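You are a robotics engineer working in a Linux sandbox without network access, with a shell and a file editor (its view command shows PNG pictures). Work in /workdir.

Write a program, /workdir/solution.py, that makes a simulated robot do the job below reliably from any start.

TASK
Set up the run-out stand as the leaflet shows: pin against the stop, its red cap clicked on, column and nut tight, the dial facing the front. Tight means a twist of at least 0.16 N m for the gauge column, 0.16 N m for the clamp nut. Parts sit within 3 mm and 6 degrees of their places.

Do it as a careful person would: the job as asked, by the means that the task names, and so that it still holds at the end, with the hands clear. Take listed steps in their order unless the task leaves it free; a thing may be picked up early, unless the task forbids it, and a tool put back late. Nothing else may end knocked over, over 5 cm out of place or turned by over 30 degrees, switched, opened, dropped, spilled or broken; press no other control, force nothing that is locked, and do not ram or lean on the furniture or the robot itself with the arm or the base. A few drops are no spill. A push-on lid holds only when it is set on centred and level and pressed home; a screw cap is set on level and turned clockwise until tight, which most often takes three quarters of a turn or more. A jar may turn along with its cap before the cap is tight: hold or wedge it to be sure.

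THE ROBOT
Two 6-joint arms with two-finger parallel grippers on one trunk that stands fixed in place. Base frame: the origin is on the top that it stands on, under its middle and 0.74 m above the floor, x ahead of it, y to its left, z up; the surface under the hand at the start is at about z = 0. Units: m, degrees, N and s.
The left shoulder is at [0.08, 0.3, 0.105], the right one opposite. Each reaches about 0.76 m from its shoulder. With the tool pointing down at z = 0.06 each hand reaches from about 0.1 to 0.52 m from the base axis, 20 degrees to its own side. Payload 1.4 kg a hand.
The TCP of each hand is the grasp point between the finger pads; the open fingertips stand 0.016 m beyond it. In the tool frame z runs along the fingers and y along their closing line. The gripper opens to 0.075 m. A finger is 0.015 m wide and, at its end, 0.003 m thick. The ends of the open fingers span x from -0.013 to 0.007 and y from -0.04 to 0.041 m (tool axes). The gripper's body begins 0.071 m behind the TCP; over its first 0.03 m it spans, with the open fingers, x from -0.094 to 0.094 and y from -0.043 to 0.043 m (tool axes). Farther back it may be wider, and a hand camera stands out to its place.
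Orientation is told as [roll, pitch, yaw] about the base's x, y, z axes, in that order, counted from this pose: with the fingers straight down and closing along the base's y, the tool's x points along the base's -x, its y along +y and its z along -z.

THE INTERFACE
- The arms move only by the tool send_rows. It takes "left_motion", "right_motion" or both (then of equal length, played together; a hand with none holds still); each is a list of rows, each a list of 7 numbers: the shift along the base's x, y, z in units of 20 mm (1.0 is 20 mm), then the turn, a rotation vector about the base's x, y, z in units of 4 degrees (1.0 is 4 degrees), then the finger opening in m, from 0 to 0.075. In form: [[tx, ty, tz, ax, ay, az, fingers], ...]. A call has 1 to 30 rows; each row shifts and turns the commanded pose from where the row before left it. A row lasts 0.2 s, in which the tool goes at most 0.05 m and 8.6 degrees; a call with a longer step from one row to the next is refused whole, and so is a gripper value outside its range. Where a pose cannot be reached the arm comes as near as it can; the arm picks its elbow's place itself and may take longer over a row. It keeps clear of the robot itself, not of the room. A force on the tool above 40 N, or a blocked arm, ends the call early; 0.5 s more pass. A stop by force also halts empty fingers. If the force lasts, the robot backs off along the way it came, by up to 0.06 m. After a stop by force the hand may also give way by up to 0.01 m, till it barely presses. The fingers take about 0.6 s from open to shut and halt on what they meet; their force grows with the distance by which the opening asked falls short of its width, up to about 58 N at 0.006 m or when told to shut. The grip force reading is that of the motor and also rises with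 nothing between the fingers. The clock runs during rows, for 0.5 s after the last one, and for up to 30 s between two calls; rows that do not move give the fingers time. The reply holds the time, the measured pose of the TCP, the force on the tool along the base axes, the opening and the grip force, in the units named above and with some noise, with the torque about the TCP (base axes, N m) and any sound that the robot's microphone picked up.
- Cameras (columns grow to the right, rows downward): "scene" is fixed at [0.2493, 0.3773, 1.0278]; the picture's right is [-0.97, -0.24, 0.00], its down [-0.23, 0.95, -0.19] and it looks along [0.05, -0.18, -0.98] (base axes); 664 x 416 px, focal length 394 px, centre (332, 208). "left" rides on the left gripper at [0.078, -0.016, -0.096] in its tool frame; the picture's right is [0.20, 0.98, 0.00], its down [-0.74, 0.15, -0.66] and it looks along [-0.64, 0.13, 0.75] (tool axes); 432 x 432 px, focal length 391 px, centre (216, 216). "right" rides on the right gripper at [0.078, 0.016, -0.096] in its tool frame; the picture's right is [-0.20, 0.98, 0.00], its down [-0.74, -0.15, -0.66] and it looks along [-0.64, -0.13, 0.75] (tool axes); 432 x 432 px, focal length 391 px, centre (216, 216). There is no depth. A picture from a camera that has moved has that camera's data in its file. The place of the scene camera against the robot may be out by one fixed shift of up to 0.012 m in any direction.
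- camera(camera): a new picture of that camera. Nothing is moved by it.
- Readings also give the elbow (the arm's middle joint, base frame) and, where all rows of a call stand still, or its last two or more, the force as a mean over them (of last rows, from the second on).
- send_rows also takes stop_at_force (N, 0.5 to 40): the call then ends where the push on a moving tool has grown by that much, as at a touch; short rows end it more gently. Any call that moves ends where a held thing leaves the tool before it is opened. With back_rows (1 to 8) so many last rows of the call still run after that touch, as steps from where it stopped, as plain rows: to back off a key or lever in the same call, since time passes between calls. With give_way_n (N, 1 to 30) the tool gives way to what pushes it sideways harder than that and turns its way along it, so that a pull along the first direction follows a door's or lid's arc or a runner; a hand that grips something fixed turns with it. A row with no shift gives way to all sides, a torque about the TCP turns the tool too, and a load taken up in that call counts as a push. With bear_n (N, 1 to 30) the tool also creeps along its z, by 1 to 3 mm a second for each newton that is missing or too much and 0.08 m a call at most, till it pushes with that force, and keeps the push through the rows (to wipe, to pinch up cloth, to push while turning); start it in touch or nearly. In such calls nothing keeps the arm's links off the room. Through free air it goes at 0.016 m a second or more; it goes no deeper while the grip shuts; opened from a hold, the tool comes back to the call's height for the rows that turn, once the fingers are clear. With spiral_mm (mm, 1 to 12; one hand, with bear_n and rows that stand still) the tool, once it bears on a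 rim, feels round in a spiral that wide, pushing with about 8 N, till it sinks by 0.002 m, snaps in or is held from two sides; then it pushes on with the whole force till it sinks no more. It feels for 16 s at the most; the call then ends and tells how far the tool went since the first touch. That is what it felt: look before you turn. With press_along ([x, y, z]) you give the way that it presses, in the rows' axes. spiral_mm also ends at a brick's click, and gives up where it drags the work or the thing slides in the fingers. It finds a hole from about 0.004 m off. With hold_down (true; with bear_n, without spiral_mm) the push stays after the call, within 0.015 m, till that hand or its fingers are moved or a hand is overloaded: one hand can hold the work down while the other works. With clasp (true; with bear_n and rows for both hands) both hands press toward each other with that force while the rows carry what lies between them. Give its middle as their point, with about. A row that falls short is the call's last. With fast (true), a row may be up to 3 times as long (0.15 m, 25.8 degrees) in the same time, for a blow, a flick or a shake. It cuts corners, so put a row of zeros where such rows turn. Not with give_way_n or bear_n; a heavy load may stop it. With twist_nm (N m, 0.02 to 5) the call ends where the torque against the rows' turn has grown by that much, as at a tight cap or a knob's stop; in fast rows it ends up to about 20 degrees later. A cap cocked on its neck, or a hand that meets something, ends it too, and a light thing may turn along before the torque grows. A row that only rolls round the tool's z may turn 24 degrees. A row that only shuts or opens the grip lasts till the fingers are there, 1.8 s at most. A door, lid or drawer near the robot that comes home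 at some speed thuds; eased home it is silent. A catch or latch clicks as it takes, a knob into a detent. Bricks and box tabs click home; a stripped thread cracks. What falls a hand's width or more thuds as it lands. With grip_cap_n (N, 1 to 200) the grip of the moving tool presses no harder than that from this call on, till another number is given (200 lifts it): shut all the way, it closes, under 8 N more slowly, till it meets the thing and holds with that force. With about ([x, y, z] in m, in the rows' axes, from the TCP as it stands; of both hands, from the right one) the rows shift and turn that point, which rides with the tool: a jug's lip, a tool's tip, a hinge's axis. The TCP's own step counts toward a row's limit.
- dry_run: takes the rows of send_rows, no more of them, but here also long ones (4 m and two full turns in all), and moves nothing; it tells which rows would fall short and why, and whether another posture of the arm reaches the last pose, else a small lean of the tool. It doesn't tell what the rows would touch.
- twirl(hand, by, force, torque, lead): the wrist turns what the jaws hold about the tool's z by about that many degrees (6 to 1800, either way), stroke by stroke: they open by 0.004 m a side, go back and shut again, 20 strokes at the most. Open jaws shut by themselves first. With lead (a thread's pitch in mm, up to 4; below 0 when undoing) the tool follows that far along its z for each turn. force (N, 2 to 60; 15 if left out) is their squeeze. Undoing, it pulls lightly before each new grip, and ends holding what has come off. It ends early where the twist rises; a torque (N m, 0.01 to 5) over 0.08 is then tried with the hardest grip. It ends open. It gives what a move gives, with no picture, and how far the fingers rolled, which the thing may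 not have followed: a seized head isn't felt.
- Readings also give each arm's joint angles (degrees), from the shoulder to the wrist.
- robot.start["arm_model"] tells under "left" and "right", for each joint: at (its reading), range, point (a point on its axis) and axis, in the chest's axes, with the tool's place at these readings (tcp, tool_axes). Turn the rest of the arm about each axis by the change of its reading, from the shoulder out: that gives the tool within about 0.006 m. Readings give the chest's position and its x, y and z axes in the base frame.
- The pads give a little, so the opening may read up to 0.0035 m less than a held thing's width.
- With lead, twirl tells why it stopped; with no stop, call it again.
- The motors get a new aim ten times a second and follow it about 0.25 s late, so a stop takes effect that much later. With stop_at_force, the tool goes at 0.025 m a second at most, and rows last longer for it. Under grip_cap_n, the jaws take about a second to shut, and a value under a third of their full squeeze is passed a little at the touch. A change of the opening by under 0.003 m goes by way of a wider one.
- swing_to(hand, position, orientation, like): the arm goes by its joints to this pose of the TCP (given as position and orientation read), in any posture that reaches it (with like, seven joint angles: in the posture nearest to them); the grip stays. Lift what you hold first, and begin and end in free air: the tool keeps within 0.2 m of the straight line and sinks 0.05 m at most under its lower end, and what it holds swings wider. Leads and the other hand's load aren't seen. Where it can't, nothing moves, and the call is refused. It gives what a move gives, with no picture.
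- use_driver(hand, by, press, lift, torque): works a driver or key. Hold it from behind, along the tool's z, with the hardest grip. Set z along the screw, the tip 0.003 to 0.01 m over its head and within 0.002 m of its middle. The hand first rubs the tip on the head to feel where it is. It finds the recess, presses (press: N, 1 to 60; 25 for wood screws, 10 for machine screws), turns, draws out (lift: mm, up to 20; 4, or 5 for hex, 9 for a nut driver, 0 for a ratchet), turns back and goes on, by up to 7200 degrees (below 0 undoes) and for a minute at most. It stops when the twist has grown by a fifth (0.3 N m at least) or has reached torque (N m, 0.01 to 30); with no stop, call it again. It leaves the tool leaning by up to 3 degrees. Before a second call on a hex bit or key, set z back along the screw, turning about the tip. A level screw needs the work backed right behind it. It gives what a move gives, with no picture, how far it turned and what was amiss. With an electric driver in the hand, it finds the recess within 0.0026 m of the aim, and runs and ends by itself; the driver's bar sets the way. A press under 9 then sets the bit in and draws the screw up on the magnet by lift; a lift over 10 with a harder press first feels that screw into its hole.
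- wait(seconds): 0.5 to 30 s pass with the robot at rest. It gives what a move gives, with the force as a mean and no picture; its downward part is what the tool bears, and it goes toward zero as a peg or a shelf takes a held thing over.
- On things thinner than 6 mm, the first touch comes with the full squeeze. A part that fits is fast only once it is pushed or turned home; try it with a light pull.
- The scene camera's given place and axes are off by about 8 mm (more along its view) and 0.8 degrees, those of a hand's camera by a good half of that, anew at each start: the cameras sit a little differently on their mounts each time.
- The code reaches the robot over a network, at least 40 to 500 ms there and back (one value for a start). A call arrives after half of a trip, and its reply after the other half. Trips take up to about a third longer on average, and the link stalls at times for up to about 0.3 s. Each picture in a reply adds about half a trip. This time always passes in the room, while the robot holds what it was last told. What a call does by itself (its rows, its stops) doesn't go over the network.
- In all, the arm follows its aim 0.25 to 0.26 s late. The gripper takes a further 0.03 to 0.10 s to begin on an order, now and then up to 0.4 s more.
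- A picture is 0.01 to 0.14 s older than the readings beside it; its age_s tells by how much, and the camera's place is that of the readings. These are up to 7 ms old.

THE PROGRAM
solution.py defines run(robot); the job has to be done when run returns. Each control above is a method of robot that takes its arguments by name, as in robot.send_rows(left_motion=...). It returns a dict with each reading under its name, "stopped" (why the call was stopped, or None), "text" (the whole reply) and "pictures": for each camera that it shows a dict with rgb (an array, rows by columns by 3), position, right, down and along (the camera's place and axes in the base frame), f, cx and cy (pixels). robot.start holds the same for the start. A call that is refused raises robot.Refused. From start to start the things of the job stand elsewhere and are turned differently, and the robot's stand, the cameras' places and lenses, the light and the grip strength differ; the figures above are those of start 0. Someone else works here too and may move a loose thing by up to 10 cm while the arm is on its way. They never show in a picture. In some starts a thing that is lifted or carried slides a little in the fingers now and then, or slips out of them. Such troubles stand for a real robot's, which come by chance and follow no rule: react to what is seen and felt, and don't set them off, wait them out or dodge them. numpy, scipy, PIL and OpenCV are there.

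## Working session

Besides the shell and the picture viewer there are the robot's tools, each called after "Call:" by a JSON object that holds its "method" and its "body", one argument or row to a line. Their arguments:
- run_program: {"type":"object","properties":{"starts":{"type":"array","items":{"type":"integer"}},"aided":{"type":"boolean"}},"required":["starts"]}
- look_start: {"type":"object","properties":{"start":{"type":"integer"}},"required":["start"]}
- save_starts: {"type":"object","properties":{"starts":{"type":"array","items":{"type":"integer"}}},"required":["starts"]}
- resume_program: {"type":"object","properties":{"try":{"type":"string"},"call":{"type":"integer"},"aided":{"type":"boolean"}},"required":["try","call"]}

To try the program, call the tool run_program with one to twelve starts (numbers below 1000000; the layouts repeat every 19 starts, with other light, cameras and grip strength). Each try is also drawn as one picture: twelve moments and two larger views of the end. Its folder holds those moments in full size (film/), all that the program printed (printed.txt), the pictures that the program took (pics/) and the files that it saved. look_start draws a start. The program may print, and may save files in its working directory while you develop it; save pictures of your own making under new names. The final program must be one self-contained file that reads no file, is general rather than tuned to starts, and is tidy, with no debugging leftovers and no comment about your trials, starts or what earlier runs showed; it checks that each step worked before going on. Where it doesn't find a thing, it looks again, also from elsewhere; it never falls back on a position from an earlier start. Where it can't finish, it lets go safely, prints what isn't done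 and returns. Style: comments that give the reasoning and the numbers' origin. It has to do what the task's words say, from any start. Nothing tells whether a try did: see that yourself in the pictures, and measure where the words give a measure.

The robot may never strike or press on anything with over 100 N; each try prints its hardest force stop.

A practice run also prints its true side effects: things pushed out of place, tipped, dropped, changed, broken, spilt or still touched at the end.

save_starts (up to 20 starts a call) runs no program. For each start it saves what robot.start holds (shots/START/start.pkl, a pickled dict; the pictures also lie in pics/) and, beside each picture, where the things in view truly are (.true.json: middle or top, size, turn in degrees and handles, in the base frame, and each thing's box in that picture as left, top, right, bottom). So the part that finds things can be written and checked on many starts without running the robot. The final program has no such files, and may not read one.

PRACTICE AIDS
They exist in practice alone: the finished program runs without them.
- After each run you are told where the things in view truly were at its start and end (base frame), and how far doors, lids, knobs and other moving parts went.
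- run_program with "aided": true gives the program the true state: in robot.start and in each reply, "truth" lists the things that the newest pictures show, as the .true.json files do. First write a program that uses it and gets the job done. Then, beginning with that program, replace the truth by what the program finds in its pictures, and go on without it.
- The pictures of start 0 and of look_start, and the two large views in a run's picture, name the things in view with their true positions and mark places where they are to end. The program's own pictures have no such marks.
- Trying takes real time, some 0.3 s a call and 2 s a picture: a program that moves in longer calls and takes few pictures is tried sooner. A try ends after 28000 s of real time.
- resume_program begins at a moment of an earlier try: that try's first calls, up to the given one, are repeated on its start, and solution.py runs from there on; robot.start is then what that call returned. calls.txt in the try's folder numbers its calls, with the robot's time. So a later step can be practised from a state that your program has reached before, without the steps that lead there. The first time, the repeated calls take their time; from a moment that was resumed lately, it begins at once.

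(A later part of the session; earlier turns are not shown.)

```bash
cd /workdir && cat src/g_finder.py; sed -n 243,254p src/h_fitter.py
```

```text
# ---------------------------------------------------------------- finding things

def guesses(view, eye, kind, stances, floor, known, wanted, count=5):
    """Rough poses of a thing that lies on a level floor, where a picture shows something not yet known.

    wanted tells for points whether the thing's middle may be there. Gives (score, pose, how rough in metres).
    """
    free = cv2.dilate(view.cover(known, inv(eye)) | view.blind, np.ones((7, 7))) == 0
    paint = (free & (view.colours == kind.colour)).astype(np.float32)
    seeds = cv2.blur(paint, (9, 9)) > 0.3
    if not floor:       # the room beyond the mat is grey too
        seeds &= cv2.blur((view.colours == MAT).astype(np.float32), (31, 31)) > 0.2
    rows, columns = np.nonzero(seeds)
    height = floor + np.mean([apply(stance, kind.middle)[2] for stance, _ in stances])
    rays = view.rays(np.c_[columns, rows]) @ eye[:3, :3].T
    spots = eye[:3, 3] + rays * ((eye[2, 3] - height) / np.maximum(-rays[:, 2:], 1e-3))
    spots = spots[wanted(spots)] if len(spots) else spots
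    found = []
    while len(spots) > 8:       # patch by patch, as the outline changes with the side from which it is seen
        patch = np.linalg.norm(spots - spots[0], axis=1) < 2 * kind.radius + 0.03
        seeds, spots = spots[patch], spots[~patch]
        if len(seeds) > 8:
            found += _search_patch(view, eye, kind, stances, floor, seeds, view.field * free[..., None], paint)
    best = []
    for guess in sorted(found, key=lambda guess: -guess[0]):
        if len(best) < count and not any(alike(kind, guess[1], other[1], 3 * guess[2]) for other in best):
            best.append(guess)
    return best


def _search_patch(view, eye, kind, stances, floor, seeds, field, paint):
    """The best place near the seeds for each stance and heading, by the picture's edges and colour."""
    to_camera, centre = inv(eye), seeds.mean(0) * [1, 1, 0] + floor * Z
    pixel = max(apply(to_camera, centre)[2], 0.05) / view.f
    step = max(1.8 * pixel, kind.radius / 16)
    field, paint = (cv2.GaussianBlur(image, (0, 0), 0.75 * step / pixel) for image in (field, paint))
    # Steel shows its colour only in places, so the middle may lie some way from any seed.
    reach = round(0.6 * kind.radius / step)
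    cells = ((seeds - centre)[:, :2] / step).round().astype(int)
    corner = cells.min(0) - reach
    grid = np.zeros(cells.max(0) - corner + reach + 1, np.uint8)
    grid[tuple((cells - corner).T)] = 1
    cells = np.argwhere(cv2.dilate(grid, cv2.getStructuringElement(cv2.MORPH_ELLIPSE, (2 * reach + 1,) * 2))) + corner
    shifts = np.c_[cells * step, np.zeros(len(cells))]
    seen_shifts = (shifts @ eye[:3, :3]).astype(np.float32)[:, None]
    found = []
    for stance, period in stances:
        across = np.linalg.norm(apply(stance, kind.shape.edges[:, :3])[:, :2], axis=1).max()
        for heading in np.arange(0, period, 1.5 * step / across / DEG) if period > 360 / ROUND else [0]:
            pose = frame(about(Z, heading), centre) @ stance
            points, normals, weights = (a[::1 + len(a) // 90] for a in view.silhouette(kind.shape, to_camera @ pose))
            if len(points) < 6:     # it would lie behind the camera
                continue
            edge = apply(to_camera @ pose, points).astype(np.float32)
            inside = (0.6 * edge[::6] + 0.4 * apply(to_camera @ pose, kind.middle)).astype(np.float32)
            scores = agreement(field, view.pixels(edge + seen_shifts), normals, weights)
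            scores += 0.1 * sample(paint, view.pixels(inside + seen_shifts)).mean(1)
            found.append((scores.max(), shifted(pose, shifts[scores.argmax()]), step))
    return found


def alike(kind, A, B, within):
    """Whether two poses of a thing put all its points in the same places, but for its symmetry."""
    D = inv(A) @ B @ kind.turns
    shift = np.linalg.norm(D[:, :3, :3] @ kind.middle + D[:, :3, 3] - kind.middle, axis=1)
    swing = np.sqrt(np.maximum(0, 3 - np.trace(D[:, :3, :3], axis1=1, axis2=2))) - 0.13 * (len(kind.turns) >= ROUND)
    return (shift + kind.radius * np.maximum(swing, 0)).min() < within


def right_colours(view, kind, seen):
    """Whether a thing at a pose in the camera's frame has its own colour.

    A dial shows its white face or its dark back, the cap its plain top or its dark hole.
    """
    if kind is DIAL:
        hub = apply(seen, MM * DIAL_HUB * Z)
        front = unit(hub) @ seen[:3, 1]
        disc = apply(seen, MM * np.array([(x, -9.6 * np.sign(front), DIAL_HUB + z) for x in (-12, 12) for z in (-12, 12)]))
        if abs(front) < 0.25 or not view.shows(hub, -0.02) or sample(view.blind, view.pixels(disc)[None]).any():
            return True
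        light = np.median(view.tone[(view.colours == MAT) | (view.blind == 0)])
        return (np.median(sample(view.tone, view.pixels(disc)[None])) > 0.9 * light) == (front > 0)
    if kind is CAP and abs(unit(seen[:3, 3]) @ seen[:3, 2]) > 0.5:
        open_end = seen[:3, 3] @ seen[:3, 2] > 0
        face = [(x, y, 0 if open_end else 16.6) for x, y in ((0, 0), (10, 0), (-10, 0), (0, 10), (0, -10))]
        middle, *round_it = sample(view.tone[..., 0].copy(), view.pixels(apply(seen, MM * np.array(face)))[None])[0]
        if (middle < 0.7 * np.median(round_it)) != open_end:
            return False
    colours = view.colours[view.cover(kind.shape, seen) > view.blind]
    return kind.colour == GREY or (colours == kind.colour).sum() > 0.35 * len(colours)


def in_scene(view, kind, known, feet):
    """The best fit of a large thing in the scene camera's picture, if it is a sure one."""
    eye, fits = camera_pose(view.picture), []

    def wanted(spots):
        return (spots[:, 0] > 0) & (np.linalg.norm(spots[:, None] - feet, axis=2).min(1) < 0.3 + 1.8 * kind.radius)

    for _, pose, rough in guesses(view, eye, kind, kind.stances, 0, known, wanted, 8):
        fits.append(view.match(kind.shape, inv(eye) @ pose, doubt([rough / MM, rough / MM, 8], [0.8, 0.8, 3]),
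                               Shape().fill(known, inv(eye)), 2))
    fits = [(fit.score * fit.length / (fit.length + 60), fit.pose) for fit in fits if fit]
    belief, seen = max(fits, key=lambda fit: fit[0], default=(0, None))
    log('scene', kind.name, '%.2f' % belief)  #dbg
    if belief > Bench.GOOD:
        pose = eye @ seen
        return frame(about(Z, bearing(pose[:3, 0])), pose[:3, 3] * [1, 1, 0])


# belief: the share of its edge that was found, less for a part view; pairs: of views and matches, best first.
Fit = namedtuple('Fit', 'belief pose option pairs')


class Finder:
    """Puts things on the map, at first and again after they have moved."""
    REACH = 0.66        # farther from its foot the arm can take nothing up
    # Joints 2 to 6 for looking round with the hand well above the parts: by the foot, mid-table and far out.
    CLOSE, NEAR, FAR = DEG * np.array([-35, 100, 99, -10, 110]), Hand.DRAWN_IN, DEG * np.array([-5, 74, 99, 0, 0])

    def __init__(self, bench, middle):
        self.bench, self.hand, self.survey = bench, bench.hand, bench.survey
        self.heading = bearing(middle - self.hand.arm.foot)

    def _fit(self, view, thing, pose, covariance):
        return view.match(thing.kind.shape, inv(self.survey.camera(view.q)) @ pose,
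                          covariance + self.survey.view_doubt(view.q, pose), self.bench.screens(view, [thing]), 2)

    def _best_views(self, views, thing, pose):
        """Up to three pictures that show most of a thing at a pose, and largest."""
        def worth(view):
            seen = inv(self.survey.camera(view.q)) @ pose
            if not view.shows(apply(seen, thing.kind.middle), thing.kind.radius):
                return 0
            return view.trace(thing.kind.shape, seen, self.bench.screens(view, [thing]))[2].sum() / np.linalg.norm(seen[:3, 3])

        worths = [worth(view) for view in views]
        return [views[i] for i in np.argsort(worths)[::-1][:3] if worths[i] > 0.3 * max(worths)]

    def rank(self, thing, options, views):
        """The fits that the pictures bear out near some rough poses, best first."""
        kind, fits = thing.kind, []
        for pose, covariance in options:
            showing = self._best_views(views, thing, pose)
            first = showing and self._fit(showing[0], thing, pose, covariance)
            if not first or first.score < Bench.GOOD - 0.05:
                continue
            fitted = self.survey.camera(showing[0].q) @ first.pose
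            if any(alike(kind, fitted, fit.pose, 0.002) for fit in fits):
                continue
            # The other pictures have to show it at a pose that agrees with the first.
            left = np.linalg.inv(np.linalg.inv(covariance) + 0.05 * first.H) + self.survey.view_doubt(showing[0].q, fitted)
            matches = [first] + [self._fit(view, thing, fitted, left) for view in showing[1:]]
            pairs = sorted([pair for pair in zip(showing, matches) if pair[1]], key=lambda pair: -pair[1].score)
            # A short piece of edge fits nearly anywhere, so it takes a good part of the whole to convince.
            found = sum(m.score * m.length * (1 if right_colours(view, kind, m.pose) else 0.6) for view, m in pairs)
            belief = found / (sum(m.length for _, m in pairs) + 0.2 * View.silhouette(kind.shape, first.pose)[2].sum())
            belief -= 0.06 * sum(other is thing and alike(kind, fitted, phantom, 0.008) for other, phantom in self.bench.phantoms)
            fits.append(Fit(belief - 0.03 * (fitted[2, 2] < 0.9), fitted, (pose, covariance), pairs))
        fits.sort(key=lambda fit: -fit.belief)
        log(' rank', kind.name, len(views), len(options), [round(float(fit.belief), 2) for fit in fits[:4]], fits and show(fits[0].pose))  #dbg
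        return [fit for fit in fits if fit.belief > Bench.GOOD - 0.05]

    def choose(self, thing, options_in, views, least):
        """Put a thing on the map where the pictures show it; options_in gives rough poses for some pictures.

        What is faint, cut off or far away may be something else, so the hand goes and takes a closer look.
        """
        def convinces(fit, least):
            return fit.belief > least and min(np.linalg.norm(match.pose[:3, 3]) for _, match in fit.pairs) < 0.47

        def ranked(views, *options):
            views = [self.bench.unexplained(view, thing) for view in views]
            return self.rank(thing, [*options, *options_in(views)], views)

        fits, seen = ranked(views), []
        best = fits[0] if fits and convinces(fits[0], 0.64) else None
        for fit in fits:
            middle = apply(fit.pose, thing.kind.middle)
            if not best and len(seen) < 2 and all(np.linalg.norm(middle - other) > 0.05 for other in seen):
                seen.append(middle)
                close = list(filter(None, [self.bench.inspect(middle, side, 40, 0.19 + thing.kind.radius) for side in (-40, 40)]))
                views += close
                closer = ranked(close, fit.option) if close else [fit]
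                best = closer[0] if closer and convinces(closer[0], least) else None
        if best:
            (view, match), *others = best.pairs
            self.bench.enter(thing, *best.option)
            self.survey.add(thing.key, view.q, match)
            log('  found', thing.kind.name, (1000 * apply(best.pose, thing.kind.middle)).round(), 'TRUE', true(thing.kind), snap(thing.kind.name, view, [(thing.kind.shape, match.pose)]))  #dbg
            for view, _ in others:
                self.bench.sight(view, thing)
            if thing.kind in TELLTALES and not self.bench.sunk(thing):
                self.orient(thing, best.pairs)
        return bool(best)

    def orient(self, thing, pairs):
        """Make sure which way round a part lies, if need be by a close look at each end."""
        bench, pose, reverse = self.bench, self.bench.pose(thing), TELLTALES[thing.kind][1]
        evidence, end = sum(bench.way_round(view, thing, match.pose) for view, match in pairs), TELLTALES[thing.kind][0].edges[-1, :3]
        for heading, turned in itertools.product((0, 60), (pose, pose @ reverse)):
            log('  way round', thing.kind.name, '%.1f' % evidence)  #dbg
            view = abs(evidence) < 15 and bench.inspect(apply(turned, end), heading, 25, 0.17)
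            match = view and bench.sight(view, thing, bench.FAINT)
            evidence += bench.way_round(view, thing, match.pose) if match else 0
        if evidence < 0:
            bench.enter(thing, bench.pose(thing) @ reverse, doubt(2, 1))

    def on_floors(self, thing, views, stances, near, within, floors=((0, None),), lean=0.3, thorough=False):
        """Rough poses of a thing that are worth a closer fit; a floor is a height and the thing that it is the top of.

        Only a thorough search takes in the arm's foot plate, whose edges are easily taken for a part's.
        """
        found, options = [], []
        for floor, under in floors:
            def wanted(spots, floor=floor, under=under):
                ok = np.linalg.norm((spots - near)[:, :2], axis=1) < within
                if under:
                    ok &= under.kind.shape.distance(apply(inv(self.bench.pose(under)), spots * [1, 1, 0] + 0.8 * floor * Z)) < 0
                return ok

            known = self.bench.obstacles([thing, under]).fill(Shape() if thorough else FOOT_PLATE, frame(p=self.hand.arm.foot))
            for view in views:
                found += guesses(view, self.survey.camera(view.q), thing.kind, stances, floor, known, wanted, 4 + len(stances))
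        for _, pose, rough in sorted(found, key=lambda guess: -guess[0]):
            if len(options) < min(8 + 3 * len(stances), 40) and not any(alike(thing.kind, pose, other, 2 * rough) for other, _ in options):
                spread = doubt([1.5 * rough / MM, 1.5 * rough / MM, 0.3 + 0.6 * lean], [lean, lean, 4])
                to_part = carried(frame(pose[:3, :3], -pose[:3, :3] @ thing.kind.middle))
                options.append((pose, to_part @ spread @ to_part.T))
        return options

    def in_holder(self, thing):
        """The poses that a part can have in its hole of the holder, whichever way round that stands."""
        if thing.kind not in HOLES:
            return []
        x, z = HOLES[thing.kind]
        return [(holder @ turn @ at(x, 0, z, about(Z, heading)), doubt([2, 2, 0.5], [1, 1, 8]))
                for holder in self.bench.poses(HOLDER) for turn in HOLDER.turns
                for heading in (range(0, 360, 30) if thing.kind is DIAL else [0])]

    def upright(self, thing, views, least):
        """Search for a thing that stands as it was laid out."""
        def options_in(views):
            return self.in_holder(thing) or self.on_floors(thing, views, thing.kind.stances[:1], self.hand.arm.foot, self.REACH)

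        return self.choose(thing, options_in, views, least)

    def anyhow(self, thing, views, near, within, least, hints=(), lean=0.3, stances=None):
        """Search for a thing that may lie on any side, on the table, the plate or the holder."""
        stances, floors = stances or thing.kind.stances[thing.kind in HOLES:], [(0, None)]
        for kind, top in ((PLATE, SEAT), (HOLDER, HOLDER_TOP)) if thing.kind.grips else ():
            floors += [(MM * top, other) for other in self.bench.loose(kind)]

        def options_in(views):
            return [*hints, *self.in_holder(thing), *self.on_floors(thing, views, stances, near, within, floors, lean, within == self.REACH)]

        return self.choose(thing, options_in, views, least)

    def sweep(self, posture):
        """Pictures of all the table that the arm can work on; each overlaps two thirds of the last."""
        headings, views = self.heading + np.arange(-72, 73, 18), []
        for heading in headings[::1 if self.hand.q[0] < self.heading * DEG else -1]:
            if self.bench.space().reach(np.r_[heading * DEG, posture]):
                views.append(self.bench.wide_look())
        return views

    def note_spots(self, views):
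        """Where a part may be put down: bare mat in some picture, or where a part stands now."""
        bench, disc = self.bench, np.array([0.012 * r * about(Z, a)[:, 0] for r in range(4) for a in range(0, 360, 30)])
        bench.spots = [bench.pose(thing)[:3, 3] * [1, 1, 0] for thing in bench.things if thing.kind.grips and not bench.sunk(thing)]
        for r, heading in itertools.product((0.23, 0.28, 0.33), self.heading + np.arange(-90, 91, 6)):
            spot = self.hand.arm.foot + r * about(Z, heading)[:, 0]
            for view in views:
                seen = apply(inv(self.survey.camera(view.q)), spot + disc)
                if view.shows(seen[0], -0.045) and (view.colours[tuple(view.pixels(seen).astype(int).T[::-1])] == MAT).all():
                    bench.spots.append(spot)
                    break

    def first(self):
        """Find everything, and learn the arm's errors on the way; False if the work is not for this arm."""
        bench, hand = self.bench, self.hand
        for gap in 0.02, 0.045, OPEN:
            hand.grip(gap)
            hand.seat_camera(hand.look())
        bench.unsure = Shape().block((-900, -900, 0), (900, 900, 95))       # the column is the tallest on the table
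        views, scene = self.sweep(self.NEAR), bench.scene()
        if not self.upright(bench.plate, views[len(views) // 2 - 1:][:3], bench.SURE):
            views += self.sweep(self.FAR)
            if not self.upright(bench.plate, views, bench.SURE):
                return False
        if np.linalg.norm(bench.pose(bench.plate)[:3, 3] - hand.arm.foot) > 0.44:
            return False
        for view, thing in itertools.product(views, bench.loose(LEAFLET)):
            bench.sight(view, thing)
        # Large things go first, so that small ones are not taken for their corners.
        kinds = [HOLDER, STOP, SLEEVE, CAP, ARM, VEE, VEE, COLUMN, NUT, PIN, DIAL, ROD] + [LEAFLET] * (not bench.loose(LEAFLET))
        missing = [Thing(kind) for kind in kinds]
        missing = [thing for thing in missing if thing.kind in HOLES or not self.upright(thing, views, bench.SURE)]
        for holder in bench.poses(HOLDER):
            bench.unsure.fill(Shape().block((-88, -35, 0), (88, 35, 165)), holder)
            views += filter(None, [bench.inspect(holder[:3, 3] + 0.08 * Z, heading, 55, 0.27) for heading in (-35, 35)])
        missing = [thing for thing in missing if thing.kind not in HOLES or not self.upright(thing, views, bench.GOOD - 0.05)]
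        for posture in self.CLOSE, self.FAR:
            if missing:
                more = self.sweep(posture)
                missing = [thing for thing in missing if not self.upright(thing, more, bench.SURE)]
                views += more
        missing = [thing for thing in missing if not self.upright(thing, views, bench.GOOD)]
        for thing in missing:
            if thing.kind is not LEAFLET and not self.anyhow(thing, views, hand.arm.foot, self.REACH, bench.GOOD):
                self.again(thing, bench.pose(bench.plate))
        bench.unsure = Shape()
        self.calibrate(scene)
        self.note_spots(views)
        return True

    def calibrate(self, scene):
        """See the plate from seven sides, which tells the errors of all joints apart; then place the scene camera."""
        bench = self.bench
        for heading, slant, distance, y in ((0, 35, 0.26, 0), (70, 35, 0.22, 0), (60, 55, 0.16, 20), (0, 10, 0.2, 0),
                                            (0, 60, 0.18, -33), (-60, 55, 0.16, 20), (-90, 35, 0.2, 0)):
            view = bench.inspect(apply(bench.pose(bench.plate), MM * np.array([0, y, SEAT])), heading, slant, distance)
            if view and not bench.sight(view, bench.plate):
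                self.again(bench.plate, bench.pose(bench.plate))
                scene = bench.scene()
        log('errors', self.survey.errors / DEG, six(offset(self.hand.nominal, self.survey.mount)))  #dbg
        # The arm's model is tied to where its tool is read at the start, so the error there shifts the map against the mast.
        start = read_pose(self.hand.robot.start, self.hand.side)
        bench.body = robot_body([self.hand, bench.idle], [bench.idle], (self.survey.tool(self.hand.arm.solve(start)) - start)[0, 3])
        eye, plate = camera_pose(scene.picture), bench.pose(bench.plate)
        match = scene.match(PLATE.shape, inv(eye) @ plate, doubt([20, 20, 10], [0.6, 0.6, 2]), bench.solids([bench.plate], eye))
        if match and match.score > bench.SURE:
            bench.scene_eye = plate @ inv(match.pose)
        if match: log('scene eye', '%.2f' % match.score, six(offset(inv(eye) @ plate, match.pose)))  #dbg

    def again(self, thing, last, hints=()):
        """Find a thing that has been moved or has fallen: first round its last pose, then everywhere."""
        bench, near, views = self.bench, last[:3, 3] * [1, 1, 0], []
        riders = {other: inv(last) @ bench.pose(other) for other in bench.things if thing.kind is HOLDER and bench.sunk(other)}
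        riders.update({other: other.seat for other in bench.fitted() if thing is bench.plate})
        tall = max(corners[:, 2].max() for corners in thing.kind.shape.corners) if thing.kind not in HOLES else 0.03
        bench.unsure = Shape().lathe([(130, 0, 0), (130, tall / MM, 0)], near / MM)
        bench.things = [other for other in bench.things if other is not thing and other not in riders]
        for other, pose in riders.items():
            bench.unsure.fill(other.kind.shape, last @ pose)
        hints = [(pose, doubt(2.5, 3)) for pose in hints]

        def found():
            for sides in (-30, 30), (-80, 80, 0):
                views.extend(filter(None, [bench.inspect(near + 0.02 * Z, side, 35 if side else 10, 0.28) for side in sides]))
                if self.anyhow(thing, views, near, 0.17, bench.SURE, hints):
                    return True
            if self.anyhow(thing, views, near, 0.17, bench.SURE, lean=8):
                return True
            if thing.kind.grips and self.anyhow(thing, views[:3], near, 0.09, bench.SURE, lean=7, stances=thing.kind.leans):
                return True
            views.extend(self.sweep(self.CLOSE) + self.sweep(self.NEAR) + self.sweep(self.FAR))
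            return self.anyhow(thing, views, self.hand.arm.foot, self.REACH, bench.GOOD, hints, 5)

        try:
            if not found():
                raise Setback('the %s is not to be found' % thing.kind.name)
        finally:
            log('  truly', true(thing.kind)); keep(bench, thing, views, last, hints)  #dbg
            bench.things += riders
            bench.unsure = Shape()
        for other, pose in riders.items():
            if other.seat is None:
                self.choose(other, lambda _, other=other: self.in_holder(other), views, bench.FAINT)
    def draw_out(self, depth):
        """Lift the held part out of the holder; if it jams and takes the holder along, put both back."""
        hand, gripped, name = self.hand, self.hand.tool, self.bench.held.kind.name
        for rise in 0.012, depth + HOVER:
            hand.line(shifted(gripped, rise * Z), 0.006)
            log('  drawn %.0f' % (rise / MM), hand.force, hand.moment)  #dbg
            if np.linalg.norm(hand.moment[:2]) > 0.22:      # the holder hangs off-centre with 0.4 N m
                hand.line(gripped, 0.003)
                self.open()
                hand.barred.append(hand.q)
                raise Setback('the %s jams in the holder' % name)
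```

```bash
cd /workdir && cat src/d_view.py; ls runs | tail -20; ls runs/036_start1001; ls shots | head -30
```

```text
# ---------------------------------------------------------------- pictures

# pose: in the camera's frame; score: the share of the visible edge that was found;
# length: the weight of that visible edge; H, b: the normal equations of a further nudge.
Match = namedtuple('Match', 'pose score length H b')


def sample(image, pixels):
    return cv2.remap(image, pixels.astype(np.float32), None, cv2.INTER_LINEAR)


def doubled(normals):
    """Directions by their doubled angles, so that light-to-dark and dark-to-light agree."""
    return np.c_[normals[:, 0] ** 2 - normals[:, 1] ** 2, 2 * normals[:, 0] * normals[:, 1]]


def agreement(field, pixels, normals, weights):
    """How well a field of edge directions fits an outline, for each row of places of its points."""
    return sample(field, pixels).reshape(len(pixels), -1) @ (doubled(normals) * weights[:, None]).ravel() / weights.sum()


class View:
    """One picture; that of a hand camera comes with the joint readings and the opening."""
    RAIL_ROW = 380      # below this row the gripper's own rail fills a hand camera's picture
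    FAINT = 0.04        # an edge of this contrast per pixel counts half

    def __init__(self, picture, q=None, gap=None):
        self.picture, self.q, self.gap, self.rgb = picture, q, gap, picture['rgb']
        self.f, self.centre = float(picture['f']), np.array([picture['cx'], picture['cy']], np.float32) - 0.5
        self.size = np.array([self.rgb.shape[1], self.rgb.shape[0] if q is None else self.RAIL_ROW])
        self.tone = cv2.GaussianBlur(self.rgb.astype(np.float32), (0, 0), 0.7)
        self.hand, self.blind, self.claimed = Shape(), np.zeros(self.rgb.shape[:2], np.uint8), None
        # The field holds each pixel's edge direction, as a doubled angle.
        gx, gy = (self._contrast(cv2.Sobel(self.tone, -1, *d) / 8) for d in ((1, 0), (0, 1)))
        xx, yy, xy = (gx * gx).sum(2), (gy * gy).sum(2), (gx * gy).sum(2)
        faint = (self.FAINT * (self.tone.mean(2) + 25)) ** 2
        self.field = (np.dstack([xx - yy, 2 * xy]) / (xx + yy + faint)[..., None]).astype(np.float32)
        self.field[self.size[1]:], self.blind[self.size[1]:] = 0, 1

    @staticmethod
    def _contrast(change):
        """Brightness and colour changes side by side; colour counts double, as shadows have none."""
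        grey = change.mean(-1, keepdims=True)
        return np.concatenate([grey, (change - grey) * (2 / 3 ** 0.5)], -1)

    def pixels(self, points):
        """What lies behind the camera lands far outside the picture."""
        return self.f * points[..., :2] / np.maximum(points[..., 2:], MM) + self.centre

    def shows(self, point, radius=0.0):
        """Whether any of a ball lies within the picture's frame."""
        return point[2] > 0.02 and (abs(self.pixels(point) - self.size / 2) < self.size / 2 + self.f * radius / point[2]).all()

    def rays(self, pixels):
        return np.concatenate([(pixels - self.centre) / self.f, np.ones(pixels.shape[:-1] + (1,))], -1)

    def cover(self, shape, pose):
        """A mask of the pixels that a shape's solids fill."""
        mask = np.zeros(self.rgb.shape[:2], np.uint8)
        for corners in shape.corners:
            points = apply(pose, corners)
            near, far = points[points[:, 2] < 0.02], points[points[:, 2] >= 0.02]
            if len(far):        # what reaches behind the camera is cut off just before it
                share = (0.02 - near[:, None, 2:]) / (far[:, 2:] - near[:, None, 2:])
                points = np.r_[far, (near[:, None] + share * (far - near[:, None])).reshape(-1, 3)]
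                cv2.fillConvexPoly(mask, cv2.convexHull(self.pixels(points).round().astype(np.int32)), 1)
        return mask

    def set_hand(self, mount):
        """From now on the fingers hide things, and their own outline is no evidence."""
        self.hand = Shape().join(fingers(self.gap), inv(mount))
        mask = self.cover(self.hand, np.eye(4))
        self.field[cv2.morphologyEx(mask, cv2.MORPH_GRADIENT, np.ones((7, 7))) > 0] = 0
        self.blind |= mask

    def without(self, traces):
        """A copy in which edges at the given points, with the given normals, are spoken for."""
        view = copy.copy(self)
        view.claimed = np.zeros_like(self.field)
        for points, normals in traces:
            reach = normals[:, ::-1] * [1, -1] * (0.002 * self.f / points[:, 2:])
            for a, b, direction in zip(self.pixels(points) - reach, self.pixels(points) + reach, doubled(normals)):
                cv2.line(view.claimed, a.round().astype(int), b.round().astype(int), direction.tolist(), 5)
        view.field = self.field * ((view.claimed * self.field).sum(2) <= 0.7 * np.linalg.norm(self.field, axis=2))[..., None]
        return view

    def colours(self):
        """Each pixel's colour, by ratios that hold in any light; the 8 keeps the grain of dark pixels out."""
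        r, g, b = self.tone.transpose(2, 0, 1) + 8
        return np.select([r > 1.7 * g, (b > 1.25 * g) & (b > 1.6 * r), (np.minimum(r, g) > 1.5 * b) & (r > 0.85 * g),
                          g - np.maximum(r, (r + b) / 2) > 0.04 * (r + g + b)], [RED, BLUE, BRASS, MAT], GREY)

    @staticmethod
    def silhouette(shape, pose):
        """The edges of a shape that face the camera: points on them, their normals in the picture, their weights."""
        points, tangents, weights = shape.outline(inv(pose)[:3, 3])
        seen, along = apply(pose, points), tangents @ pose[:3, :3].T
        along = along[:, :2] - seen[:, :2] / seen[:, 2:] * along[:, 2:]
        length = np.linalg.norm(along, axis=1)
        ok = (seen[:, 2] > 0.02) & (length > 0.2)
        return points[ok], along[ok, ::-1] * [1, -1] / length[ok, None], weights[ok] * np.minimum(1, length[ok])

    def trace(self, shape, pose, others=None):
        """The part of a silhouette that is in the picture and not hidden."""
        whole = self.silhouette(shape, pose)
        seen = apply(pose, whole[0])
        uv = self.pixels(seen)
        ok = (uv > 3).all(1) & (uv < self.size - 4).all(1)
        for screen, margin in (self.hand, 1.2 * MM), (others, 0.3 * MM):
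            if screen is not None and len(screen.solids):
                ok[ok] = ~screen.hides(seen[ok], np.zeros(3), margin)
        return tuple(a[ok] for a in whole)

    def _motion(self, pose, points):
        """The pixels of a shape's points, and how they move with a nudge (n x 2 x 6)."""
        seen = apply(pose, points)
        g = np.concatenate([np.tile(np.eye(2), (len(seen), 1, 1)), -seen[:, :2, None] / seen[:, 2:, None]], 2)
        g = g * (self.f / seen[:, 2:, None]) @ pose[:3, :3]
        return self.pixels(seen), np.concatenate([g, np.cross(points[:, None], g)], 2)

    def _edges_near(self, uv, normals, reach):
        """The three strongest edges across each point: their offsets in pixels and their strength."""
        steps = np.arange(-reach - 1, reach + 1.1, 0.5)
        tone = 0
        for aside in (-1.5, 0, 1.5):
            where = (uv + aside * normals[:, ::-1] * [1, -1])[:, None] + steps[:, None] * normals[:, None]
            tone = tone + cv2.remap(self.tone, where.astype(np.float32), None, cv2.INTER_LINEAR,
                                    borderMode=cv2.BORDER_REPLICATE) / 3
        slope = np.linalg.norm(self._contrast(tone[:, 2:] - tone[:, :-2]), axis=2)
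        a, b, c = slope[:, :-2], slope[:, 1:-1], slope[:, 2:]
        peak = np.where((b >= a) & (b > c), b / (tone[:, 2:-2].mean(2) + 25), 0)
        where = steps[2:-2] + 0.25 * (a - c) / np.minimum(a - 2 * b + c, -1e-6)
        best = np.argsort(-peak, 1)[:, :3]
        peak, where = np.take_along_axis(peak, best, 1), np.take_along_axis(where, best, 1)
        return np.where(peak > 0, where, 99.0), peak ** 2 / (peak ** 2 + self.FAINT ** 2)

    def pull(self, pose, trace, reach):
        """How the edges within reach (pixels) pull on a traced shape."""
        points, normals, weights = trace
        uv, motion = self._motion(pose, points)
        where, strength = self._edges_near(uv, normals, np.ceil(reach))
        if self.claimed is not None:        # another thing's edge may hide this one, but doesn't speak for it
            taken = (sample(self.claimed, uv[None])[0] * doubled(normals)).sum(1) > 0.7
            strength, weights = strength * ~taken[:, None], weights * np.where(taken, 0.4, 1)
        like = strength * np.exp(-0.5 * (where / (0.45 * reach)) ** 2)
        share = like / (like.sum(1, keepdims=True) + 0.1)       # the 0.1 stands for "none of these"
        J = np.einsum('ni,nij->nj', normals, motion)
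        found = (strength * np.exp(-0.5 * (where / 1.2) ** 2)).max(1)
        H, b = (J.T * (share.sum(1) * weights)) @ J, J.T @ ((share * where).sum(1) * weights)
        # Glints and blur make a body look up to 0.3 mm larger or smaller, which must not pass for its distance.
        away = np.r_[apply(pose, points).mean(0) @ pose[:3, :3], 0, 0, 0]
        size = np.sqrt(((J @ away) ** 2).mean()) * np.linalg.norm(away) / self.f
        away *= 0.3 * MM / max(size, 0.002)
        lean = H @ away / (1 + away @ H @ away)
        return Match(pose, found @ weights / weights.sum(), weights.sum(), H - np.outer(lean, H @ away), b - lean * (away @ b))

    def first_step(self, rows):
        """Of rows of points across a smooth surface, the first past which the brightness changes sharply, or None."""
        tone = sample(self.tone, self.pixels(rows)).mean((1, 2)) + 25
        sharp = abs(np.log(tone[3:] / tone[:-3])) > 4 * self.FAINT
        return sharp.argmax() + 1 if sharp.any() else None

    def apart(self, shape, A, B):
        """How far the edges of a shape at one pose look from those at another, in metres across the line of sight."""
        points, normals, _ = self.silhouette(shape, B)
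        a, b = apply(A, points), apply(B, points)
        return np.percentile(abs(((self.pixels(a) - self.pixels(b)) * normals).sum(1)) * b[:, 2] / self.f, 96)

    def unmoved(self, earlier, shape, A, B, others):
        """Whether the edges of a shape at A in an earlier picture are still there, where at B they would be gone."""
        points, normals, weights = self.trace(shape, A, others)
        uv = self.pixels(apply(A, points))
        weights = weights * (abs(((self.pixels(apply(B, points)) - uv) * normals).sum(1)) > 2)
        if weights.sum() < 3:
            return False
        (then, was), (now, strength) = (view._edges_near(uv, normals, 2) for view in (earlier, self))
        kept = was[:, :1] * strength * np.exp(-0.5 * ((then[:, :1] - now) / 0.6) ** 2)
        return kept.max(1) @ weights > 0.4 * was[:, 0] @ weights

    def _starts(self, pose, trace, covariance, count):
        """The best places for a trace on a grid over the three widest directions of doubt, and the widest in pixels."""
        points, normals, weights = (a[::1 + len(a) // 200] for a in trace)
        uv, motion = self._motion(pose, points)
        root = np.linalg.cholesky(covariance)
        across = np.einsum('ni,nij->nj', normals, motion) @ root
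        power, directions = np.linalg.eigh(across.T @ across / len(uv))
        sigmas = np.sqrt(np.maximum(power[-3:], 1e-9))      # pixels that one standard deviation moves the edge
        halves = np.minimum((2.7 * sigmas / 1.2).round(), [6, 15, 22]).astype(int)
        grid = np.stack(np.meshgrid(*(np.arange(-n, n + 1) * 2.7 / max(n, 1) for n in halves)), -1).reshape(-1, 3)
        grid = grid[(grid ** 2).sum(1) < 3 ** 2]
        steps = grid @ (root @ directions[:, -3:]).T
        field = cv2.GaussianBlur(self.field, (0, 0), max(1.0, 1.5 * sigmas[2] / 22))
        scores = agreement(field, uv + np.tensordot(steps, motion, (1, 2)), normals, weights) - 0.004 * (grid ** 2).sum(1)
        starts = []
        while len(starts) < count and scores.max() > -1:
            best = scores.argmax()
            starts.append(nudge(pose, steps[best]))
            scores[np.linalg.norm((grid - grid[best]) * sigmas, axis=1) < 3] = -2
        return starts, sigmas[2]

    def match(self, shape, expected, covariance, others=None, tries=3):
        """Fit a shape that is expected at a pose; None if too little of it is in view."""
        trace = self.trace(shape, expected, others)
        if len(trace[0]) < 12:
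            return None
        weight, best, best_value = np.linalg.inv(covariance), None, -np.inf
        starts, sigma = self._starts(expected, trace, covariance, tries)
        stages = (20, 16, 12), (10, 8, 6), (5, 4, 3), (3, 2, 2, 2)      # how far the edges pull, in pixels
        # A wide grid is too coarse for a large shape, so its best start is also tried with the longer pulls.
        for pose, first in [(pose, 2) for pose in starts] + [(starts[0], 0)] * int(sigma > 8 and np.ptp(trace[0], axis=0).max() > 0.12):
            for reaches in stages[first:]:
                trace = self.trace(shape, pose, others)
                if len(trace[0]) < 12:
                    break
                for reach in reaches:
                    fit = self.pull(pose, trace, reach)
                    pose = nudge(pose, np.linalg.solve(fit.H + weight, fit.b + weight @ offset(pose, expected)))
            else:
                fit, away = self.pull(pose, trace, 2), offset(expected, pose)
                value = fit.score - 0.003 * away @ weight @ away
                if value > best_value:
                    best, best_value = fit, value
        return best
034_start64
034_start68
034_start94
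035_start1000
035_start1001
035_start1002
035_start1003
035_start1004
035_start1005
035_start1006
035_start1007
035_start1008
035_start1009
035_start1010
035_start1011
036_start1000
036_start1001
036_start1008
037_start1001
038_start1001
calls.txt
d001_base_plate.jpg
d002_base_plate.jpg
d003_base_plate.jpg
d004_leaflet.jpg
d005_leaflet.jpg
d006_leaflet.jpg
d007_leaflet.jpg
d008_holder.jpg
d009_holder.jpg
d010_end_stop.jpg
d011_end_stop.jpg
d012_height_sleeve.jpg
d013_height_sleeve.jpg
d014_red_cap.jpg
d015_red_cap.jpg
d016_red_cap.jpg
d017_gauge_arm.jpg
d018_gauge_arm.jpg
d019_gauge_arm.jpg
d020_vee_block.jpg
d021_vee_block.jpg
d022_vee_block.jpg
d023_vee_block.jpg
d024_vee_block.jpg
d025_gauge_column.jpg
d026_gauge_column.jpg
d027_clamp_nut.jpg
d028_clamp_nut.jpg
d029_clamp_nut.jpg
d030_test_pin.jpg
d031_test_pin.jpg
d032_dial_gauge.jpg
d033_dial_gauge.jpg
d034_dial_gauge.jpg
d035_guide_rod.jpg
d036_guide_rod.jpg
d037_base_plate.jpg
d038_base_plate.jpg
d039_base_plate.jpg
d040_base_plate.jpg
d041_base_plate.jpg
d042_base_plate.jpg
d043_base_plate.jpg
d044_vee_block.jpg
d045_hold.jpg
d046_hold.jpg
d047_plate.jpg
d048_hold.jpg
d049_plate.jpg
d050_plate.jpg
d051_seat.jpg
d052_vee_block.jpg
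d053_hold.jpg
d054_hold.jpg
d055_plate.jpg
d056_hold.jpg
d057_plate.jpg
d058_plate.jpg
d059_seat.jpg
d060_end_stop.jpg
d061_hold.jpg
d062_hold.jpg
d063_plate.jpg
d064_hold.jpg
d065_plate.jpg
d066_plate.jpg
d067_seat.jpg
d068_holder.jpg
d069_test_pin.jpg
d070_hold.jpg
d071_hold.jpg
d072_plate.jpg
d073_hold.jpg
d074_plate.jpg
d075_hold.jpg
d076_plate.jpg
d077_plate.jpg
d078_seat.jpg
d079_red_cap.jpg
d080_hold.jpg
d081_hold.jpg
d082_red_cap.jpg
d083_hold.jpg
d084_hold.jpg
d085_plate.jpg
d086_hold.jpg
d087_plate.jpg
d088_plate.jpg
d089_seat.jpg
d090_plate.jpg
d091_seat.jpg
d092_gauge_column.jpg
d093_hold.jpg
d094_gauge_column.jpg
d095_gauge_column.jpg
d096_plate.jpg
d097_seat.jpg
d098_plate.jpg
d099_seat.jpg
d100_plate.jpg
d101_seat.jpg
d102_plate.jpg
d103_seat.jpg
d104_plate.jpg
d105_seat.jpg
d106_plate.jpg
d107_seat.jpg
d108_gauge_column.jpg
d109_hold.jpg
d110_hold.jpg
d111_gauge_column.jpg
d112_hold.jpg
d113_hold.jpg
d114_plate.jpg
d115_hold.jpg
d116_plate.jpg
d117_hold.jpg
d118_plate.jpg
d119_hold.jpg
d120_plate.jpg
d121_seat.jpg
d122_plate.jpg
d123_seat.jpg
d124_plate.jpg
d125_seat.jpg
d126_plate.jpg
d127_seat.jpg
d128_plate.jpg
d129_seat.jpg
d130_plate.jpg
d131_seat.jpg
d132_plate.jpg
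d133_seat.jpg
d134_gauge_column.jpg
d135_hold.jpg
d136_gauge_column.jpg
d137_gauge_column.jpg
d138_plate.jpg
d139_seat.jpg
d140_plate.jpg
d141_seat.jpg
d142_plate.jpg
d143_seat.jpg
d144_plate.jpg
d145_seat.jpg
d146_plate.jpg
d147_seat.jpg
d148_plate.jpg
d149_seat.jpg
d150_plate.jpg
d151_seat.jpg
d152_gauge_column.jpg
d153_hold.jpg
d154_hold.jpg
d155_gauge_column.jpg
d156_hold.jpg
d157_hold.jpg
d158_gauge_column.jpg
d159_hold.jpg
d160_hold.jpg
d161_plate.jpg
d162_hold.jpg
d163_plate.jpg
d164_hold.jpg
d165_plate.jpg
d166_hold.jpg
d167_plate.jpg
d168_plate.jpg
d169_seat.jpg
d170_plate.jpg
d171_seat.jpg
d172_plate.jpg
d173_seat.jpg
d174_plate.jpg
d175_seat.jpg
d176_plate.jpg
d177_seat.jpg
d178_plate.jpg
d179_seat.jpg
d180_plate.jpg
d181_seat.jpg
d182_plate.jpg
d183_seat.jpg
d184_height_sleeve.jpg
d185_height_sleeve.jpg
d186_height_sleeve.jpg
d187_hold.jpg
d188_hold.jpg
d189_plate.jpg
d190_hold.jpg
d191_plate.jpg
d192_plate.jpg
d193_seat.jpg
d194_holder.jpg
d195_guide_rod.jpg
d196_hold.jpg
d197_hold.jpg
d198_plate.jpg
d199_hold.jpg
d200_plate.jpg
d201_plate.jpg
d202_seat.jpg
d203_gauge_arm.jpg
d204_hold.jpg
d205_hold.jpg
d206_plate.jpg
d207_hold.jpg
d208_plate.jpg
d209_plate.jpg
d210_seat.jpg
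d211_plate.jpg
d212_seat.jpg
d213_clamp_nut.jpg
d214_hold.jpg
d215_hold.jpg
d216_plate.jpg
d217_hold.jpg
d218_plate.jpg
d219_plate.jpg
d220_seat.jpg
d221_plate.jpg
d222_seat.jpg
d223_plate.jpg
d224_seat.jpg
d225_holder.jpg
d226_dial_gauge.jpg
d227_hold.jpg
d228_hold.jpg
d229_plate.jpg
d230_hold.jpg
d231_plate.jpg
d232_hold.jpg
d233_plate.jpg
d234_hold.jpg
d235_hold.jpg
d236_plate.jpg
d237_hold.jpg
d238_plate.jpg
d239_hold.jpg
d240_plate.jpg
d241_hold.jpg
d242_hold.jpg
d243_plate.jpg
d244_hold.jpg
d245_plate.jpg
d246_hold.jpg
d247_hold.jpg
d248_plate.jpg
d249_hold.jpg
d250_plate.jpg
d251_hold.jpg
d252_hold.jpg
d253_hold.jpg
d254_plate.jpg
d255_hold.jpg
d256_plate.jpg
d257_hold.jpg
d258_plate.jpg
d259_hold.jpg
d260_plate.jpg
d261_plate.jpg
d262_seat.jpg
d263_plate.jpg
d264_seat.jpg
d265_plate.jpg
d266_seat.jpg
d267_plate.jpg
d268_seat.jpg
d269_plate.jpg
d270_seat.jpg
d271_plate.jpg
d272_seat.jpg
d273_plate.jpg
d274_seat.jpg
d275_plate.jpg
d276_seat.jpg
d277_dial_gauge.jpg
d278_hold.jpg
d279_hold.jpg
d280_plate.jpg
d281_hold.jpg
d282_plate.jpg
d283_hold.jpg
d284_plate.jpg
d285_plate.jpg
d286_seat.jpg
d287_plate.jpg
d288_seat.jpg
d289_plate.jpg
d290_seat.jpg
d291_plate.jpg
d292_seat.jpg
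d293_plate.jpg
d294_seat.jpg
d295_plate.jpg
d296_seat.jpg
d297_plate.jpg
d298_seat.jpg
d299_plate.jpg
d300_seat.jpg
d301_plate.jpg
d302_seat.jpg
d303_plate.jpg
d304_seat.jpg
d305_plate.jpg
d306_seat.jpg
d307_plate.jpg
d308_seat.jpg
d309_plate.jpg
d310_seat.jpg
d311_plate.jpg
d312_seat.jpg
d313_plate.jpg
d314_seat.jpg
d315_plate.jpg
d316_seat.jpg
film
film.png
log.txt
lost_095.pkl
lost_137.pkl
pics
printed.txt
solution.py
state_00_0.pkl
state_01_0.pkl
state_02_0.pkl
state_03_0.pkl
state_04_0.pkl
state_05_0.pkl
state_05_1.pkl
state_05_2.pkl
state_05_3.pkl
state_06_0.pkl
state_07_0.pkl
state_08_0.pkl
state_09_0.pkl
state_10_0.pkl
state_10_1.pkl
state_10_2.pkl
tap.pkl
0
1
10
11
12
13
14
15
16
17
18
2
3
4
5
6
7
8
9
```

```bash
cd /workdir && ls runs/037_start1001 runs/037_start1001/pics runs/038_start1001/pics; ls runs/035_start1001; cat runs/035_start1001/printed.txt; cat dev/st.py; sed -n 1,80p src/b_parts.py
```

```text
runs/037_start1001:
calls.txt
film
film.png
peek.png
pics
printed.txt
solution.py

runs/037_start1001/pics:
256_scene.json
256_scene.png
257_left.json
257_left.png

runs/038_start1001/pics:
538_scene.json
538_scene.png
539_left.json
539_left.png
calls.txt
film.png
printed.txt
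solution.py
test pin: the arm cannot bring the test pin to its place
test pin: the arm cannot bring the test pin to its place
red cap: the red cap is not where it was
red cap: no grip on the red cap is within reach
red cap: the arm did not get through: stopped in row 5 (left hand): the force on the tool
red cap: the arm did not get through: stopped in row 4 (left hand): the force on the tool
red cap: the arm did not get through: stopped in row 4 (left hand): the force on the tool
red cap: the arm did not get through: stopped in row 5 (left hand): the force on the tool
red cap: the arm did not get through: stopped in row 5 (left hand): the force on the tool
red cap: the arm did not get through: stopped in row 4 (left hand): the force on the tool
red cap: the arm did not get through: stopped in row 5 (left hand): the force on the tool
gave up on the red cap
Not in place: red cap, gauge column, height sleeve, guide rod, gauge arm, clamp nut, dial gauge
from lib import *
import pickle,time,sys,lib
BYNAME={k.name:k for k in (PLATE,HOLDER,LEAFLET,VEE,STOP,PIN,CAP,COLUMN,SLEEVE,ROD,ARM,NUT,DIAL)}
class R: pass
def state(run,name):
    D=pickle.load(open('/workdir/runs/%s/%s.pkl'%(run,name),'rb'));r=R()
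    r.start=D.get('start') or pickle.load(open('/workdir/shots/%d/start.pkl'%(int(run.split('start')[1])%19),'rb'))
    hands=[Hand(r,x) for x in('left','right')];h,idle=hands if D['side']=='left' else hands[::-1]
    idle.q=np.r_[idle.q[0],Hand.DRAWN_IN];h.q=D['q'];s=h.survey
    b=Bench(h,idle);s.errors=D['errors'];s.mount=D['mount'];b.spots=D.get('spots',[])
    for n,pose,seat,*held in D['things']:
        t=b.plate if n==PLATE.name else Thing(BYNAME[n]);b.enter(t,pose,doubt(1,1));t.seat=seat
        if held and held[0]: b.held,b.hold=t,inv(h.tool)@pose
    s.errors=D['errors'];s.mount=D['mount']
    return b,D


# ---------------------------------------------------------------- the hand and the parts, in millimetres

# Cuts through a finger in tool axes: z, x at its back and front, y inside and outside from half the opening.
FINGER = np.array([(13.4, -4.8, 7.0, -0.2, 2.7), (-12.9, -28.6, 6.9, 0.7, 7.5), (-52, -62.7, 7.1, 3.2, 23.7)])
OPEN = 0.075


def fingers(gap):
    shape = Shape(2.5)
    for side in (-1, 1):
        cuts = [np.array([(x, side * (gap / 2 / MM + y), z) for x, y in ((back, i), (front, i), (front, o), (back, o))])
                for z, back, front, i, o in FINGER]
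        shape.line(cuts[0][0], cuts[0][1]).line(cuts[0][1], cuts[0][2])
        for a, b in zip(cuts, cuts[1:]):
            shape.solid(np.r_[a, b]).line(a[0], b[0]).line(a[2], b[2]).line(a[1], b[1], weight=0.3)
    return shape


# The sizes of the parts were measured in close-ups of the hand cameras. Each part's frame lies in the middle
# of its foot. On the plate, x runs from the stop to the cap and y from the front to the back.
PLATE_TOP, PIN_LINE, SOCKET, DOWELS, ROD_HOLE, STUD = 22.0, -33.5, -85.2, 45.1, 8.5, 44.5
HOLDER_TOP, DIAL_HUB = 46.0, 72.5
ARM_FRONT = MM * np.array([0, -40, 8])      # the middle of the gauge arm's hole for the dial
CORNERS = (-1, -1), (1, -1), (1, 1), (-1, 1)


def base_plate():
    shape = Shape(4).box((-103.9, -65.8, 2.6), (103.9, 65.8, PLATE_TOP))
    shape.spacing = 1.5
    # What shows of a hole in the black plate is the foot of its 1.5 mm chamfer.
    shape.loop([(SOCKET + 8.5 * a, PIN_LINE + 8.5 * b, PLATE_TOP - 1.5) for a, b in CORNERS], 1.5 * Z)
    shape.ring((0, ROD_HOLE, PLATE_TOP - 1.5), 5.2, sunk=1.5)
    pegs = [(a * DOWELS, PIN_LINE + 13 * b, 3, 6.6) for a in (-1, 1) for b in (-1, 1)] + [(0, STUD, 4, 5.5)]
    for x, y, radius, height in pegs:
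        shape.ring((x, y, PLATE_TOP + height), radius).block((x - 2, y - 2, PLATE_TOP), (x + 2, y + 2, PLATE_TOP + 6))
    return shape


def vee_block():
    outline = (-22, 0), (22, 0), (22, 40), (12, 40), (0, 28), (-12, 40), (-22, 40)
    shape = Shape().prism([(-13, y, z) for y, z in outline], 26 * X).block((-13, -22, 0), (13, 22, 28))
    for side in (-1, 1):
        shape.solid([(x, side * y, z) for x in (-13, 13) for y, z in ((0, 28), (22, 28), (22, 40), (12, 40))])
    return shape


def end_stop():
    def square(half, z):
        return [(half * a, half * b, z) for a, b in CORNERS]

    shape = Shape().prism(square(8, 0.8), 60.5 * Z).loop(square(7.2, 0)).loop(square(7.2, 62.1))      # its ends are chamfered
    return shape.solid(square(7.2, 0) + square(8, 0.8) + square(8, 61.3) + square(7.2, 62.1))


def test_pin():
    # The ends weigh more, as only they tell where along its length it lies.
    return Shape(2.5).lathe([(6, 0.4, 2), (6, 137.8, 2)]).join(pin_step(), np.eye(4))


def pin_step():
    return Shape(1).lathe([(4, 137.8, 0), (4, 149.5, 0.7)])


def red_cap():
    return Shape().lathe([(18, 0, 1), (18, 13.1, 0.5), (15.3, 16.6, 0.5)]).ring((0, 0, 0), 5.2, weight=0.7)


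def gauge_column():
    return Shape().lathe([(13.9, 0, 1), (13.7, 15, 1), (8, 15, 0.5), (8, 81.6, 1), (3.8, 81.6, 0), (3.8, 88.6, 0.5)])


def height_sleeve():
    return Shape().lathe([(12, 0, 1), (12, 50.7, 1)]).ring((0, 0, 50.2), 8.4, sunk=0.6)


def guide_rod():
    return Shape(2).lathe([(5, 0.5, 2.5), (5, 93.5, 2.5)])
```

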